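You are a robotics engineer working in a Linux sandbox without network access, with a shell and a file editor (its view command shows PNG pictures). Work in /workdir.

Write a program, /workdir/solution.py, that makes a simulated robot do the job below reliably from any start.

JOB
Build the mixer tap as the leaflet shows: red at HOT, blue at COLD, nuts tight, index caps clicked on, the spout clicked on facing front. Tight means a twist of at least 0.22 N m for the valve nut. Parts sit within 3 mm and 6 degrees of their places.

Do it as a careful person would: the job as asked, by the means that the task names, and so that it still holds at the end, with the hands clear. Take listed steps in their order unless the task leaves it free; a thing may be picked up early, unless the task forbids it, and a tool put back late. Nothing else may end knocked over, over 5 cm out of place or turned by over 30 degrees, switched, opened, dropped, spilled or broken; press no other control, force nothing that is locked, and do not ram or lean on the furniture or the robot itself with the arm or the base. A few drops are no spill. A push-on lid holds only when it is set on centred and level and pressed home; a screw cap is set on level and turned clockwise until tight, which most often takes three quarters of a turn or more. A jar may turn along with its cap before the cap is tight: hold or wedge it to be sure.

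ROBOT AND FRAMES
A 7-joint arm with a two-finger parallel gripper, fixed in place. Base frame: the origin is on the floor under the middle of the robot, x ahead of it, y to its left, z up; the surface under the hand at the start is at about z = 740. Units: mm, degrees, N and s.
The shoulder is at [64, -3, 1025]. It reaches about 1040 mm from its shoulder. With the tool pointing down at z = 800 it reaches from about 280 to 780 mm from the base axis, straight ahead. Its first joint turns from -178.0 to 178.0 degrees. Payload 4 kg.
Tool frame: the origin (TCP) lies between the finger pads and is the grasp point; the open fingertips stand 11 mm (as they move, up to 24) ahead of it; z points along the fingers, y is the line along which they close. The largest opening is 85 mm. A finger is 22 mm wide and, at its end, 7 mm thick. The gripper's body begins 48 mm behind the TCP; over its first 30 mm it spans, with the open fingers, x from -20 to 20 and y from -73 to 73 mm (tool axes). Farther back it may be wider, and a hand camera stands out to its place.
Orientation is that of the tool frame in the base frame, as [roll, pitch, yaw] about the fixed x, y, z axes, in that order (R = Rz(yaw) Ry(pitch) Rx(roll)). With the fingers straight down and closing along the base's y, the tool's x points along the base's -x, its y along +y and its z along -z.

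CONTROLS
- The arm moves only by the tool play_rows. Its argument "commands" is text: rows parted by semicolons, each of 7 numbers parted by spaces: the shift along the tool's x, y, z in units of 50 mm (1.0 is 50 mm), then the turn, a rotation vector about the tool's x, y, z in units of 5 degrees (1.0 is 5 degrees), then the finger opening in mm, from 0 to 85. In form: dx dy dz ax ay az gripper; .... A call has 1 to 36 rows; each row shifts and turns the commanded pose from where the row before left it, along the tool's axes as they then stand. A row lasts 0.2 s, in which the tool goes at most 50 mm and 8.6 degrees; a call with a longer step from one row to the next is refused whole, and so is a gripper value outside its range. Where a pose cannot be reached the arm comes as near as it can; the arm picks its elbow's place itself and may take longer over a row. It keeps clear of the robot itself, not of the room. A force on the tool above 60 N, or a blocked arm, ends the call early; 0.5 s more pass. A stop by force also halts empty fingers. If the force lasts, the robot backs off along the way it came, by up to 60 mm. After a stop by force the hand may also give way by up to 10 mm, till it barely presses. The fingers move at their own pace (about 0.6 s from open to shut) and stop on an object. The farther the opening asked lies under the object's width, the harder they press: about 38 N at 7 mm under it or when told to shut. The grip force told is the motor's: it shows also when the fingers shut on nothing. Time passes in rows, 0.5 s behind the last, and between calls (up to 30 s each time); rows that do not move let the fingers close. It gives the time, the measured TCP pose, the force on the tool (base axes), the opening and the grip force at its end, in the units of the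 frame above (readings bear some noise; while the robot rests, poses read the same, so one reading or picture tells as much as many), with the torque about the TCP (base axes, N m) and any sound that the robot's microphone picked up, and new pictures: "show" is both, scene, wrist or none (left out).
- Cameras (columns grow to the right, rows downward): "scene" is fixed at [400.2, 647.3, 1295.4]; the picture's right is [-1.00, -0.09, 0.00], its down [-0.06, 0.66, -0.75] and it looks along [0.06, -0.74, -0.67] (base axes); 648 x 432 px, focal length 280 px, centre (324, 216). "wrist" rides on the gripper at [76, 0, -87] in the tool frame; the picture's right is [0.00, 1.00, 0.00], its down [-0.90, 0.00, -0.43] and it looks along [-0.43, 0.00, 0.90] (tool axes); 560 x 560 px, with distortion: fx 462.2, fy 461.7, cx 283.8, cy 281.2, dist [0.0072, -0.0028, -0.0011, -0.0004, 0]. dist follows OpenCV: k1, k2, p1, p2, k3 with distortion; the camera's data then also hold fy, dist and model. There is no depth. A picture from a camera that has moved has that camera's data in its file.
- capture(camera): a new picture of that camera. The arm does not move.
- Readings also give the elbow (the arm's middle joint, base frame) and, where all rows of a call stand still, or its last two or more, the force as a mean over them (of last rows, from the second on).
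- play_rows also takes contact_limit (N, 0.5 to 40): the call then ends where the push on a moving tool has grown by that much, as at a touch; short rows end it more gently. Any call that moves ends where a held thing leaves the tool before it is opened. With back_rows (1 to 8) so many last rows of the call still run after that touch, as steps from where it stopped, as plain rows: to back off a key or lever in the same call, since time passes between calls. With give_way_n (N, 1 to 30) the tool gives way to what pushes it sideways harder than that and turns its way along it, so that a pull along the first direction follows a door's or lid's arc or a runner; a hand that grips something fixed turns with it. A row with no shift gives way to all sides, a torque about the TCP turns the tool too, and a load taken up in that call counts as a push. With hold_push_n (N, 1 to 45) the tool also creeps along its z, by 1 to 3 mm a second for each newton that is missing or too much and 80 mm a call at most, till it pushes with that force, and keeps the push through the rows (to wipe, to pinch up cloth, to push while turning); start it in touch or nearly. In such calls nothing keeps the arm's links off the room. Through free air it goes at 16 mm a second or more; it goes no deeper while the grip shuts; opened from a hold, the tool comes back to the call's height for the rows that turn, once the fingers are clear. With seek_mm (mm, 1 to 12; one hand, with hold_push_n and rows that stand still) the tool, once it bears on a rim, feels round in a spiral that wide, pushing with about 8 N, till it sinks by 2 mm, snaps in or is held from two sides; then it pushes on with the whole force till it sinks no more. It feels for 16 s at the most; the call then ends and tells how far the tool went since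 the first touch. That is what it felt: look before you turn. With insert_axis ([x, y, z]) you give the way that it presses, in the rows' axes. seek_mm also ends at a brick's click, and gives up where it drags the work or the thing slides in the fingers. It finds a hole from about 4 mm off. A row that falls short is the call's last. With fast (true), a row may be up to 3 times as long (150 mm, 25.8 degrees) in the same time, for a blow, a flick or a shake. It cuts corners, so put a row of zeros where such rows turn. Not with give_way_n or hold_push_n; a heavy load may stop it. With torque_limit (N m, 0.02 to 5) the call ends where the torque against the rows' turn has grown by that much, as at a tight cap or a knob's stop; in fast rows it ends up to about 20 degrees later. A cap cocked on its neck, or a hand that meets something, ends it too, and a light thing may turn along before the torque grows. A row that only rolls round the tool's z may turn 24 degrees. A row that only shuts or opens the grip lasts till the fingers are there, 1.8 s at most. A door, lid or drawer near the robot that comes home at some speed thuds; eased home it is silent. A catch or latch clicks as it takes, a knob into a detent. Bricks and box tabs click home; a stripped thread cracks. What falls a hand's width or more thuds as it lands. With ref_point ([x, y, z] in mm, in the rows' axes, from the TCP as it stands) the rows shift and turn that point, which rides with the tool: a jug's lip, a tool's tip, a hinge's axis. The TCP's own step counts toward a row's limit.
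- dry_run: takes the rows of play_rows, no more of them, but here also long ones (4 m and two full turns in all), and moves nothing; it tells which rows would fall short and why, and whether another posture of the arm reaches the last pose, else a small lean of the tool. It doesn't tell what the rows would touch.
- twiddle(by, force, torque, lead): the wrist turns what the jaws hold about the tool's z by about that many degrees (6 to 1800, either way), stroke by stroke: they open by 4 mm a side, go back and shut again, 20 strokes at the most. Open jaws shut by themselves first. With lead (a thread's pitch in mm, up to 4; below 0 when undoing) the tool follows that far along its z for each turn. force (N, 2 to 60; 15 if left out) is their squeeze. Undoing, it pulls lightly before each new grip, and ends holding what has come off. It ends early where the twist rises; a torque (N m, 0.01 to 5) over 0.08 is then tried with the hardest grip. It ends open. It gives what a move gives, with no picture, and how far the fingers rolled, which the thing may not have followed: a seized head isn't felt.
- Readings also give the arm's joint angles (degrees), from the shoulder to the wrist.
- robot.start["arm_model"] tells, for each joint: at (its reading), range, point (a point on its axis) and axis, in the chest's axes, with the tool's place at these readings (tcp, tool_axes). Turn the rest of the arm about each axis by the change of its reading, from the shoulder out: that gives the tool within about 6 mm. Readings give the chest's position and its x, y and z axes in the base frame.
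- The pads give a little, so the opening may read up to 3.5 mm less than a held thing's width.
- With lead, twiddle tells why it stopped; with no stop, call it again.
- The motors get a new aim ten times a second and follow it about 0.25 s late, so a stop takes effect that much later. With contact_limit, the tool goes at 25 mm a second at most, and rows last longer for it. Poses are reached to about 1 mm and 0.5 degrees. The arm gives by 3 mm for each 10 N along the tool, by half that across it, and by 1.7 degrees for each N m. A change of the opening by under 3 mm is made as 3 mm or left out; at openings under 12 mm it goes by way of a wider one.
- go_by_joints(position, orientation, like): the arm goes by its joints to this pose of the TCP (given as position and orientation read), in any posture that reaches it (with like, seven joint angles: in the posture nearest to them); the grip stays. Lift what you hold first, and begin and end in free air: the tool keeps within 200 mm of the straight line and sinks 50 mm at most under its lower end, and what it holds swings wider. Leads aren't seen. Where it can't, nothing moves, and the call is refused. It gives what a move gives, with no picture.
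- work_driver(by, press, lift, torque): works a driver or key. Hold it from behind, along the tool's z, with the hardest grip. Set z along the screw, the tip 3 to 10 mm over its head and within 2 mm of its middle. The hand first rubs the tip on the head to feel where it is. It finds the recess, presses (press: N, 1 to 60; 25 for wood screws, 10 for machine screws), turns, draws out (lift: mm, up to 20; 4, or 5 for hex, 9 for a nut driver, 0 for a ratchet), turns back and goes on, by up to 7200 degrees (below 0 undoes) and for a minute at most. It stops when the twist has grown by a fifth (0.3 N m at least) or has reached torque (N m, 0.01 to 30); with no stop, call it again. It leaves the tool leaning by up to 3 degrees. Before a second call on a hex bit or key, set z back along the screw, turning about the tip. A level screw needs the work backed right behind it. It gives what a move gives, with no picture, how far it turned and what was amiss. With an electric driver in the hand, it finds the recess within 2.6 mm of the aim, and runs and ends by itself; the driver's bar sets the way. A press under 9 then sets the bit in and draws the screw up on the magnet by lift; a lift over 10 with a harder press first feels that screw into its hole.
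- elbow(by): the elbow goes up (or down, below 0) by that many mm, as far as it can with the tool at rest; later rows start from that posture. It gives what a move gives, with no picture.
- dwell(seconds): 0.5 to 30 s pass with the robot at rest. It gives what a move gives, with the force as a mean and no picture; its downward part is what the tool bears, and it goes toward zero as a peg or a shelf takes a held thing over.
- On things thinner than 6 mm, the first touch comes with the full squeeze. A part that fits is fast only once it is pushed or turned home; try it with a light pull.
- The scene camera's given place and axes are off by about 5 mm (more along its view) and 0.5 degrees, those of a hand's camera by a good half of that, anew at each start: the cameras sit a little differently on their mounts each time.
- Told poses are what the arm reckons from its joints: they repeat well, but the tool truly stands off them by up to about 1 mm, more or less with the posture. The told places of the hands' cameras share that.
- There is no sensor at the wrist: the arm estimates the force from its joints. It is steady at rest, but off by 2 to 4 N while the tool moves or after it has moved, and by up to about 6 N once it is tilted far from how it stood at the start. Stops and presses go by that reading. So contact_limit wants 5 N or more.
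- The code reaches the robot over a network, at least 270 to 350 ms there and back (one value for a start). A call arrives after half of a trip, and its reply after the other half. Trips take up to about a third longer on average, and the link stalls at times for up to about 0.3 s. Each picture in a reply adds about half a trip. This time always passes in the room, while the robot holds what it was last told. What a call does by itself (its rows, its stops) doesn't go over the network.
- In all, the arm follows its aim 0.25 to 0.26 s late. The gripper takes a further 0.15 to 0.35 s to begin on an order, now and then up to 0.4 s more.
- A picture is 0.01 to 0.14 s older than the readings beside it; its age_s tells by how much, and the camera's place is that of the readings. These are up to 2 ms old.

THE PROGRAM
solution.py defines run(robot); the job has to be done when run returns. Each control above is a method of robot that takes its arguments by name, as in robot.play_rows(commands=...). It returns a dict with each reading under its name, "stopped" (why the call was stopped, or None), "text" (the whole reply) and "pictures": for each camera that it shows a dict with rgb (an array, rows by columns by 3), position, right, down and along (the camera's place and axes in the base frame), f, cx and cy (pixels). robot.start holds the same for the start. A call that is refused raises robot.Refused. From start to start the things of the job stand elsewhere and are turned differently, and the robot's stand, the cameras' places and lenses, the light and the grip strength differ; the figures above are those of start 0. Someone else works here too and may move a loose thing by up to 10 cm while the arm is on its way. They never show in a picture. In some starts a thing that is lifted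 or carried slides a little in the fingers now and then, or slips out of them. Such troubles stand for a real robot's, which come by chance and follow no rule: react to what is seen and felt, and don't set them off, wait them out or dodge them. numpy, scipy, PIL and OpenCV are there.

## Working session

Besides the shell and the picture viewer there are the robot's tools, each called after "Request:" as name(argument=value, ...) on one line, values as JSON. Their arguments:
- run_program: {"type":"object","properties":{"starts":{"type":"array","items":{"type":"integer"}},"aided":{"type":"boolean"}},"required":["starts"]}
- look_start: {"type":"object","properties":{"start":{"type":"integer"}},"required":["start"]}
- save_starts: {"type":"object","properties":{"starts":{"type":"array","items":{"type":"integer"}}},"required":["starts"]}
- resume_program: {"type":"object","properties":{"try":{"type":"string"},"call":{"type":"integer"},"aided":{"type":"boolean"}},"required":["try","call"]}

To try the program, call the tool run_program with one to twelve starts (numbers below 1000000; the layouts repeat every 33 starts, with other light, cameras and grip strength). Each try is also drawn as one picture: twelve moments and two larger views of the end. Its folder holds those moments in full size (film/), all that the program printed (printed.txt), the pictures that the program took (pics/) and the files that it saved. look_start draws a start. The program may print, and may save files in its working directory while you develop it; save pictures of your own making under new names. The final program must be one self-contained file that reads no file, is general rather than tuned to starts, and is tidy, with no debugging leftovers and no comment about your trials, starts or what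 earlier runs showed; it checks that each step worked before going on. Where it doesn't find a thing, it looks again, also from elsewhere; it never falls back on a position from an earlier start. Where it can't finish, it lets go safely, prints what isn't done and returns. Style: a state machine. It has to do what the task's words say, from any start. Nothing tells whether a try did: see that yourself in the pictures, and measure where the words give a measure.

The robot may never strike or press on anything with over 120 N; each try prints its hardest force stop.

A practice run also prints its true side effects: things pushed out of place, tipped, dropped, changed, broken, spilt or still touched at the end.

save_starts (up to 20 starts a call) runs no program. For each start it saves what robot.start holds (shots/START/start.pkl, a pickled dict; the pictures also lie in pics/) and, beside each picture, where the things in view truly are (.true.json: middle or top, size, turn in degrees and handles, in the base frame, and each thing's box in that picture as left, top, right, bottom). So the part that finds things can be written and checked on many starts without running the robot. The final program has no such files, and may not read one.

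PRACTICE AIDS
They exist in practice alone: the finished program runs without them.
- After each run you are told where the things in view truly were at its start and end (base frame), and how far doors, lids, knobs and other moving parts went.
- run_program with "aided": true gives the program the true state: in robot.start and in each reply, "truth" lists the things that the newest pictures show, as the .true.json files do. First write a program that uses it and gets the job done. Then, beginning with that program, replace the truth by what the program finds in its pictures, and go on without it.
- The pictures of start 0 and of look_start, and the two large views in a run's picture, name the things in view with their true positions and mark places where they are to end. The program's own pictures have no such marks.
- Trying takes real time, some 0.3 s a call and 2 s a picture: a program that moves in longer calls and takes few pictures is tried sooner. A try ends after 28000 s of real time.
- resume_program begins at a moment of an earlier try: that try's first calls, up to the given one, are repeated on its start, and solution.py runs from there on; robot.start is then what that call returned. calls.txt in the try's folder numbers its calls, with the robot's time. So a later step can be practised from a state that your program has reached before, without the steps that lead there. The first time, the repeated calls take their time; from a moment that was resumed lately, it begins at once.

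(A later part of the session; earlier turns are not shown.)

Request:
run_program(starts=[431,432,433,434,435,436])

```text
start 431: the program ran to its end; ended at 1363 s after 514 calls; force stops 0; side effects: none; picture: runs/058_start431/film.png
truly, at the start (base frame, mm): red valve middle [666.0, 354.0, 771.0], turned -31.0 degrees; valve shroud middle [467.0, 164.0, 753.0], turned -107.0 degrees; cross handle middle [413.0, 317.0, 750.0], turned 21.0 degrees; blue valve middle [638.0, -352.0, 771.0], turned -37.0 degrees; valve shroud middle [726.0, -132.0, 753.0], turned -139.0 degrees; cross handle middle [506.0, -126.0, 750.0], turned 120.0 degrees; bearing ring middle [546.0, 258.0, 744.0], turned 114.0 degrees; spout collar middle [503.0, -260.0, 747.0], turned 103.0 degrees; valve nut middle [692.0, 287.0, 748.0], turned -83.0 degrees; red index cap middle [536.0, 349.0, 747.0], turned -137.0 degrees; valve nut middle [652.0, -130.0, 748.0], turned -84.0 degrees; blue index cap middle [575.0, -217.0, 747.0], turned -63.0 degrees; swan neck spout middle [725.0, 4.0, 838.0], turned 180.0 degrees
truly, at the end (base frame, mm): valve shroud middle [600.0, 159.0, 813.0], turned -100.0 degrees; cross handle middle [600.0, 160.0, 836.0], turned 0.0 degrees; valve shroud middle [599.0, -20.0, 813.0], turned -107.0 degrees; cross handle middle [600.0, -21.0, 836.0], turned 90.0 degrees; spout collar middle [600.0, 69.0, 815.0], turned -173.0 degrees; red index cap middle [600.0, 160.0, 855.0], turned -156.0 degrees; blue index cap middle [600.0, -20.0, 855.0], turned -42.0 degrees; swan neck spout middle [541.0, 70.0, 908.0], turned -90.0 degrees
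valve nut (cold): the fingers closed to 0 mm, not on it

start 432: the program ran to its end; ended at 1367 s after 515 calls; force stops 0; side effects: none; picture: runs/058_start432/film.png
truly, at the start (base frame, mm): red valve middle [725.0, 232.0, 771.0], turned -68.0 degrees; valve shroud middle [686.0, 91.0, 753.0], turned 38.0 degrees; cross handle middle [436.0, 100.0, 750.0], turned 149.0 degrees; blue valve middle [738.0, -179.0, 771.0], turned 77.0 degrees; valve shroud middle [421.0, 10.0, 753.0], turned 159.0 degrees; cross handle middle [629.0, -274.0, 750.0], turned 68.0 degrees; bearing ring middle [493.0, 359.0, 744.0], turned -134.0 degrees; spout collar middle [729.0, -341.0, 747.0], turned -12.0 degrees; valve nut middle [554.0, 223.0, 748.0], turned -93.0 degrees; red index cap middle [607.0, 238.0, 747.0], turned -113.0 degrees; valve nut middle [556.0, -185.0, 748.0], turned -79.0 degrees; blue index cap middle [663.0, -195.0, 747.0], turned 99.0 degrees; swan neck spout middle [725.0, -46.0, 838.0], turned 180.0 degrees
truly, at the end (base frame, mm): valve shroud middle [599.0, 109.0, 813.0], turned 74.0 degrees; cross handle middle [601.0, 110.0, 836.0], turned -180.0 degrees; valve shroud middle [600.0, -70.0, 813.0], turned 98.0 degrees; cross handle middle [601.0, -71.0, 836.0], turned 90.0 degrees; spout collar middle [600.0, 19.0, 815.0], turned 69.0 degrees; red index cap middle [600.0, 110.0, 855.0], turned -125.0 degrees; blue index cap middle [600.0, -70.0, 855.0], turned 109.0 degrees; swan neck spout middle [541.0, 20.0, 908.0], turned -90.0 degrees
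cross handle (cold): it slipped out of the fingers

start 433: the program ran to its end; ended at 1446 s after 503 calls; force stops 0; side effects: none; picture: runs/058_start433/film.png
truly, at the start (base frame, mm): red valve middle [526.0, 232.0, 771.0], turned 165.0 degrees; valve shroud middle [600.0, 427.0, 753.0], turned -100.0 degrees; cross handle middle [731.0, 262.0, 750.0], turned 169.0 degrees; blue valve middle [868.0, -263.0, 771.0], turned 139.0 degrees; valve shroud middle [729.0, 153.0, 753.0], turned 140.0 degrees; cross handle middle [576.0, -289.0, 750.0], turned -163.0 degrees; bearing ring middle [815.0, 429.0, 744.0], turned 68.0 degrees; spout collar middle [472.0, -154.0, 747.0], turned -139.0 degrees; valve nut middle [620.0, 278.0, 748.0], turned -22.0 degrees; red index cap middle [659.0, 361.0, 747.0], turned -116.0 degrees; valve nut middle [598.0, -167.0, 748.0], turned -99.0 degrees; blue index cap middle [474.0, -76.0, 747.0], turned 113.0 degrees; swan neck spout middle [725.0, 4.0, 838.0], turned -180.0 degrees
truly, at the end (base frame, mm): valve shroud middle [600.0, 160.0, 813.0], turned -106.0 degrees; cross handle middle [601.0, 160.0, 836.0], turned 180.0 degrees; valve shroud middle [601.0, -20.0, 813.0], turned 74.0 degrees; cross handle middle [601.0, -20.0, 836.0], turned 180.0 degrees; spout collar middle [600.0, 69.0, 815.0], turned -66.0 degrees; red index cap middle [600.0, 160.0, 855.0], turned -131.0 degrees; blue index cap middle [600.0, -20.0, 855.0], turned 122.0 degrees; swan neck spout middle [541.0, 70.0, 908.0], turned -90.0 degrees
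red valve (hot): it does not go on

start 434: the program ran to its end; ended at 1377 s after 516 calls; force stops 0; side effects: none; picture: runs/058_start434/film.png
truly, at the start (base frame, mm): red valve middle [669.0, 129.0, 771.0], turned 26.0 degrees; valve shroud middle [391.0, 164.0, 753.0], turned 116.0 degrees; cross handle middle [666.0, 214.0, 750.0], turned -40.0 degrees; blue valve middle [719.0, -147.0, 771.0], turned -179.0 degrees; valve shroud middle [411.0, 5.0, 753.0], turned 123.0 degrees; cross handle middle [530.0, -270.0, 750.0], turned 159.0 degrees; bearing ring middle [666.0, 311.0, 744.0], turned 179.0 degrees; spout collar middle [638.0, -185.0, 747.0], turned 107.0 degrees; valve nut middle [579.0, 304.0, 748.0], turned -55.0 degrees; red index cap middle [475.0, 356.0, 747.0], turned -120.0 degrees; valve nut middle [450.0, -123.0, 748.0], turned -59.0 degrees; blue index cap middle [552.0, -143.0, 747.0], turned -81.0 degrees; swan neck spout middle [675.0, 4.0, 838.0], turned 180.0 degrees
truly, at the end (base frame, mm): valve shroud middle [550.0, 160.0, 813.0], turned 166.0 degrees; cross handle middle [549.0, 160.0, 836.0], turned 0.0 degrees; valve shroud middle [550.0, -20.0, 813.0], turned 93.0 degrees; cross handle middle [550.0, -20.0, 836.0], turned -179.0 degrees; spout collar middle [551.0, 70.0, 815.0], turned 179.0 degrees; red index cap middle [549.0, 160.0, 855.0], turned -142.0 degrees; blue index cap middle [551.0, -20.0, 855.0], turned -68.0 degrees; swan neck spout middle [491.0, 70.0, 908.0], turned -90.0 degrees
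valve shroud (hot): the fingers closed to 0 mm, not on it

start 435: the program ran to its end; ended at 1263 s after 482 calls; force stops 0; side effects: none; picture: runs/058_start435/film.png
truly, at the start (base frame, mm): red valve middle [279.0, -645.0, 771.0], turned -46.0 degrees; valve shroud middle [223.0, -446.0, 753.0], turned 120.0 degrees; cross handle middle [48.0, -428.0, 750.0], turned 14.0 degrees; blue valve middle [24.0, -339.0, 771.0], turned 94.0 degrees; valve shroud middle [-25.0, -779.0, 753.0], turned 53.0 degrees; cross handle middle [-146.0, -723.0, 750.0], turned -157.0 degrees; bearing ring middle [474.0, -688.0, 744.0], turned 171.0 degrees; spout collar middle [-255.0, -513.0, 747.0], turned -58.0 degrees; valve nut middle [331.0, -493.0, 748.0], turned 5.0 degrees; red index cap middle [394.0, -438.0, 747.0], turned 117.0 degrees; valve nut middle [-88.0, -461.0, 748.0], turned -163.0 degrees; blue index cap middle [-155.0, -525.0, 747.0], turned 160.0 degrees; swan neck spout middle [54.0, -675.0, 838.0], turned 90.0 degrees
truly, at the end (base frame, mm): valve shroud middle [210.0, -550.0, 813.0], turned 129.0 degrees; cross handle middle [210.0, -550.0, 836.0], turned 90.0 degrees; valve shroud middle [30.0, -550.0, 813.0], turned 56.0 degrees; cross handle middle [30.0, -549.0, 836.0], turned -180.0 degrees; spout collar middle [120.0, -551.0, 815.0], turned 26.0 degrees; red index cap middle [210.0, -550.0, 855.0], turned 95.0 degrees; blue index cap middle [30.0, -549.0, 855.0], turned 179.0 degrees; swan neck spout middle [120.0, -491.0, 908.0], turned -180.0 degrees

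start 436: the program ran to its end; ended at 2209 s after 844 calls; force stops 0; side effects: none; picture: runs/058_start436/film.png
truly, at the start (base frame, mm): red valve middle [450.0, -84.0, 771.0], turned -33.0 degrees; valve shroud middle [722.0, 217.0, 753.0], turned -84.0 degrees; cross handle middle [579.0, 370.0, 750.0], turned 121.0 degrees; blue valve middle [562.0, 165.0, 771.0], turned -108.0 degrees; valve shroud middle [492.0, -172.0, 753.0], turned 39.0 degrees; cross handle middle [331.0, -188.0, 750.0], turned 94.0 degrees; bearing ring middle [484.0, 260.0, 744.0], turned 33.0 degrees; spout collar middle [755.0, -359.0, 747.0], turned 137.0 degrees; valve nut middle [636.0, 169.0, 748.0], turned 13.0 degrees; red index cap middle [457.0, 100.0, 747.0], turned -164.0 degrees; valve nut middle [636.0, -246.0, 748.0], turned 178.0 degrees; blue index cap middle [567.0, -323.0, 747.0], turned -91.0 degrees; swan neck spout middle [725.0, -96.0, 838.0], turned 180.0 degrees
truly, at the end (base frame, mm): valve shroud middle [600.0, 59.0, 813.0], turned -56.0 degrees; cross handle middle [600.0, 59.0, 836.0], turned 90.0 degrees; valve shroud middle [600.0, -120.0, 813.0], turned 18.0 degrees; cross handle middle [600.0, -121.0, 836.0], turned 90.0 degrees; spout collar middle [601.0, -30.0, 815.0], turned 103.0 degrees; red index cap middle [600.0, 59.0, 855.0], turned -171.0 degrees; blue index cap middle [600.0, -121.0, 855.0], turned -71.0 degrees; swan neck spout middle [541.0, -30.0, 908.0], turned -90.0 degrees
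blue valve (cold): it slipped out of the fingers
valve nut (cold): the fingers closed to 0 mm, not on it
valve nut (cold): it slipped out of the fingers
valve nut (cold): it slipped out of the fingers
valve shroud (hot): it slipped out of the fingers
valve shroud (cold): it slipped out of the fingers
```

```bash
cd /workdir; cat dev/t38.py; python dev/t38.py 057; python dev/t38.py 058; head -c 1500 runs/057_start428/calls.txt
```

```text
import glob,re,sys,numpy as np
for f in sorted(glob.glob('/workdir/runs/%s*/log.txt'%sys.argv[1])):
    s=''
    for blk in re.split(r'\n(?=[A-Z_]+ )',open(f).read()):
        if not blk.startswith('TIGHTEN'): continue
        L=blk.split('\n'); out=[]; tot=0
        yaw=lambda l: eval(re.search(r'at \[.*?\] (\[.*?\])',l).group(1))[2]
        for a,l in zip(L,L[1:]):
            if 'torque_limit' not in l: continue
            d=(yaw(a)-yaw(l)+20)%360-20; tot+=d
            out.append('%d*'%d if 'stopped' in l else '.' if d>175 else '(%d)'%d)
        s+='  %-28s=%4d'%(' '.join(out).replace('. ','.'),tot)
    print(f.split('/')[-2][-3:],s)
1 1.1 s play_rows
2 5.1 s go_by_joints
3 5.4 s capture
4 7.0 s play_rows
5 9.2 s go_by_joints
6 9.6 s capture
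7 11.2 s play_rows
8 13.4 s go_by_joints
9 13.7 s capture
10 17.4 s go_by_joints
11 17.7 s capture
12 19.9 s go_by_joints
13 20.2 s capture
14 22.9 s go_by_joints
15 23.3 s capture
16 25.9 s go_by_joints
17 26.2 s capture
18 30.0 s go_by_joints
19 30.3 s capture
20 32.6 s go_by_joints
21 33.0 s capture
22 35.8 s go_by_joints
23 36.1 s capture
24 38.4 s go_by_joints
25 38.7 s capture
26 43.6 s go_by_joints
27 44.0 s capture
28 46.4 s go_by_joints
29 46.7 s capture
30 49.4 s go_by_joints
31 49.7 s capture
32 55.2 s go_by_joints
33 55.5 s capture
34 58.8 s go_by_joints
35 59.2 s capture
36 61.8 s go_by_joints
37 62.1 s capture
38 65.7 s go_by_joints
39 66.0 s capture
40 69.6 s go_by_joints
41 70.0 s capture
42 74.2 s go_by_joints
43 77.5 s go_by_joints
44 77.9 s capture
45 80.8 s go_by_joints
46 81.2 s capture
47 83.6 s play_rows
48 87.7 s go_by_joints
49 88.0 s capture
50 91.0 s go_by_joints
51 91.4 s capture
52 97.3 s go_by_joints
53 97.6 s capture
54 103.6 s go_by_joints
55 103.9 s capture
56 105.8 s go_by_joints
57 106.2 s capture
58 116.1 s go_by_joints
59 116.5 s capture
60 118.6 s go_by_joints
61 119.0 s capture
62 121.6 s play_rows
63 126.7 s go_by_joints
64 127.1 s capture
65 145.2 s play_rows
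66 150.7 s go_by_joints
67 152.8 s play_rows
68 153.1 s capture
69 155.8 s play_rows
70 158.7 s play_rows
71 160.4 s play_rows
72 161.4 s play_rows
73 163.9 s play_rows
74
```

View /workdir/runs/058_start433/film.png

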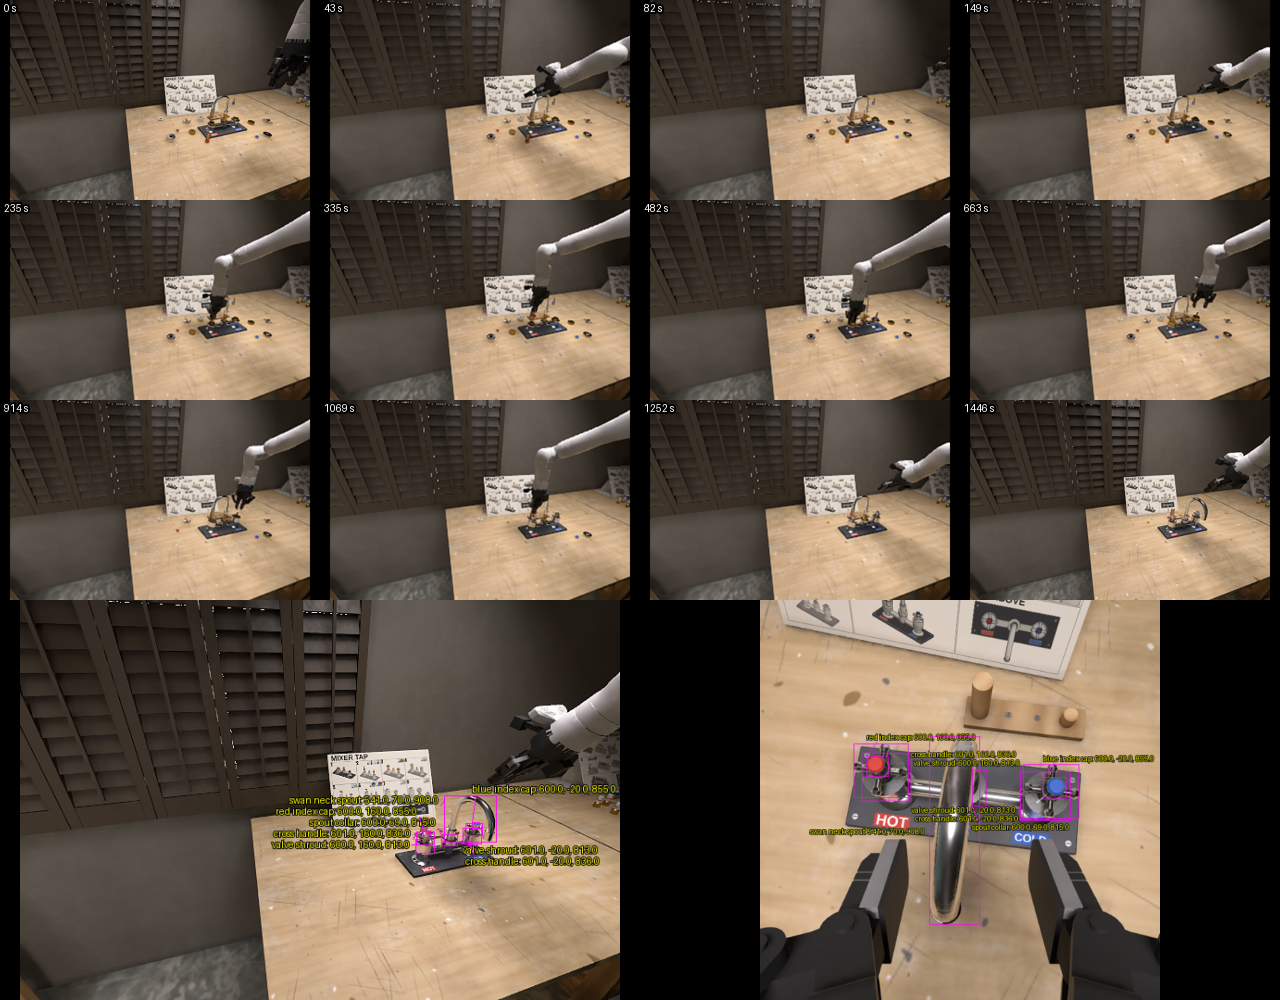

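View /workdir/runs/058_start436/film.png

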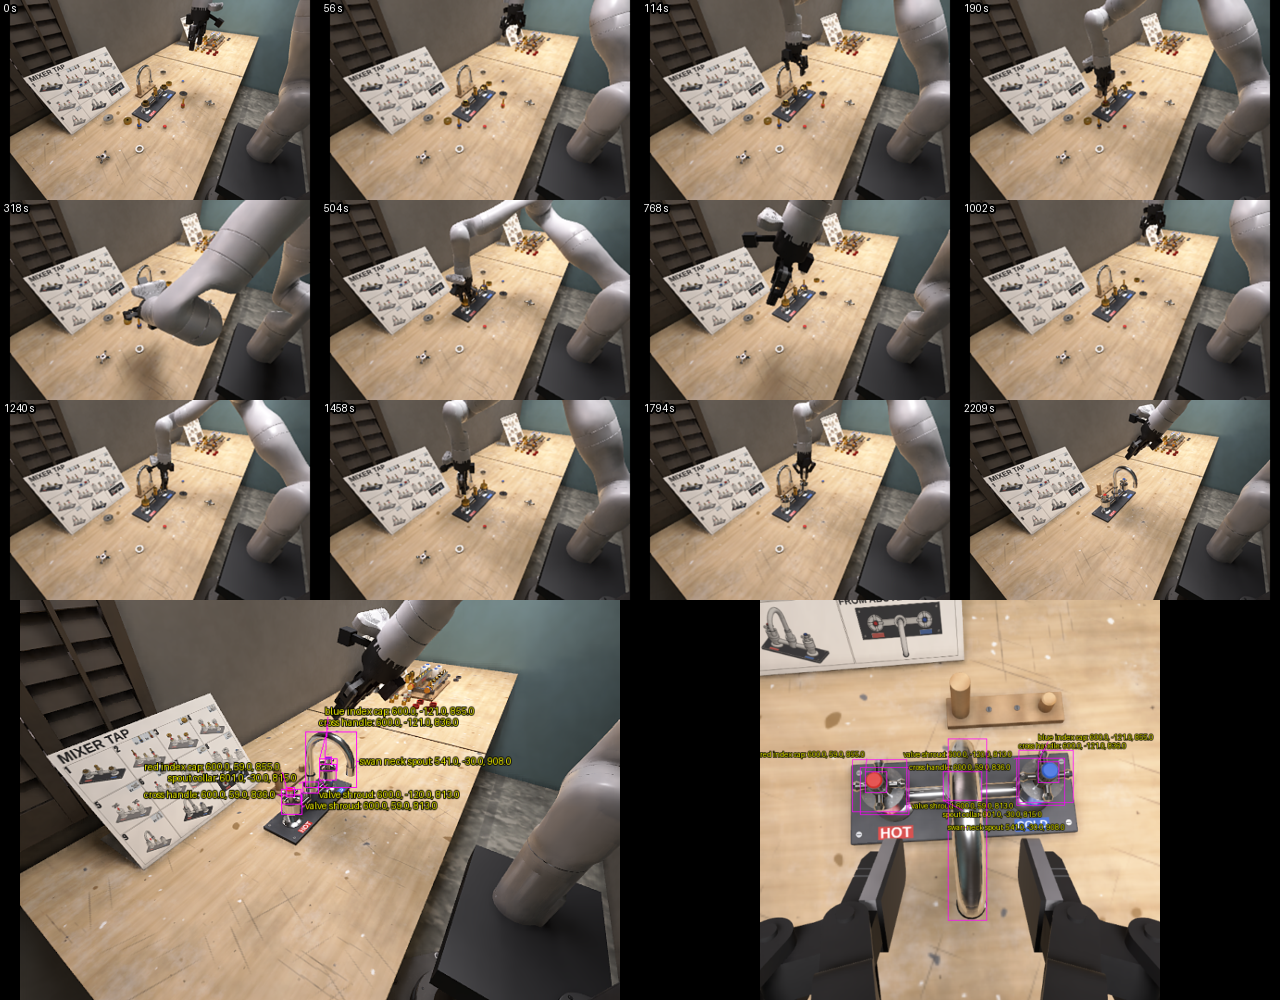

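```bash
cd /workdir; md5sum solution.py /tmp/final_057.py runs/058_start436/solution.py runs/057_start425/solution.py; grep -l "Not done" runs/05[78]*/printed.txt; for d in runs/05[78]*; do echo "$d $(grep -c 'slipped' $d/printed.txt) slips, $(grep -c 'closed to 0' $d/printed.txt) empty grips"; done; python dev/t38.py 054
```

```text
8f85ab4764308cde745b5aed89595678  solution.py
8f85ab4764308cde745b5aed89595678  /tmp/final_057.py
8f85ab4764308cde745b5aed89595678  runs/058_start436/solution.py
8f85ab4764308cde745b5aed89595678  runs/057_start425/solution.py
runs/057_start425 1 slips, 0 empty grips
runs/057_start426 1 slips, 0 empty grips
runs/057_start427 1 slips, 0 empty grips
runs/057_start428 0 slips, 0 empty grips
runs/057_start429 1 slips, 1 empty grips
runs/057_start430 2 slips, 0 empty grips
runs/058_start431 0 slips, 1 empty grips
runs/058_start432 1 slips, 0 empty grips
runs/058_start433 0 slips, 0 empty grips
runs/058_start434 0 slips, 1 empty grips
runs/058_start435 0 slips, 0 empty grips
runs/058_start436 5 slips, 1 empty grips
333   ......27* 0*                =1109  ......17* 41*               =1140
349   ......68* 13*               =1162  ......7* 14*                =1103
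350   ......36* 10*               =1127  ......15* 22*               =1118
351   ......13* 3*                =1097  ...61* ..162* 15*           =1139
352   ......22* 1*                =1104  ......34* 8*                =1125
362   ......19* 13*               =1114  ......13* 20*               =1115
366   ......27* 1*                =1109  ......45* 9*                =1137
369   ......38* 10*               =1130  ......52* 0*                =1135
418   ......19* 0*                =1101  ......27* 5*                =1113
422   ......27* 0*                =1108  ......26* 0*                =1107
```

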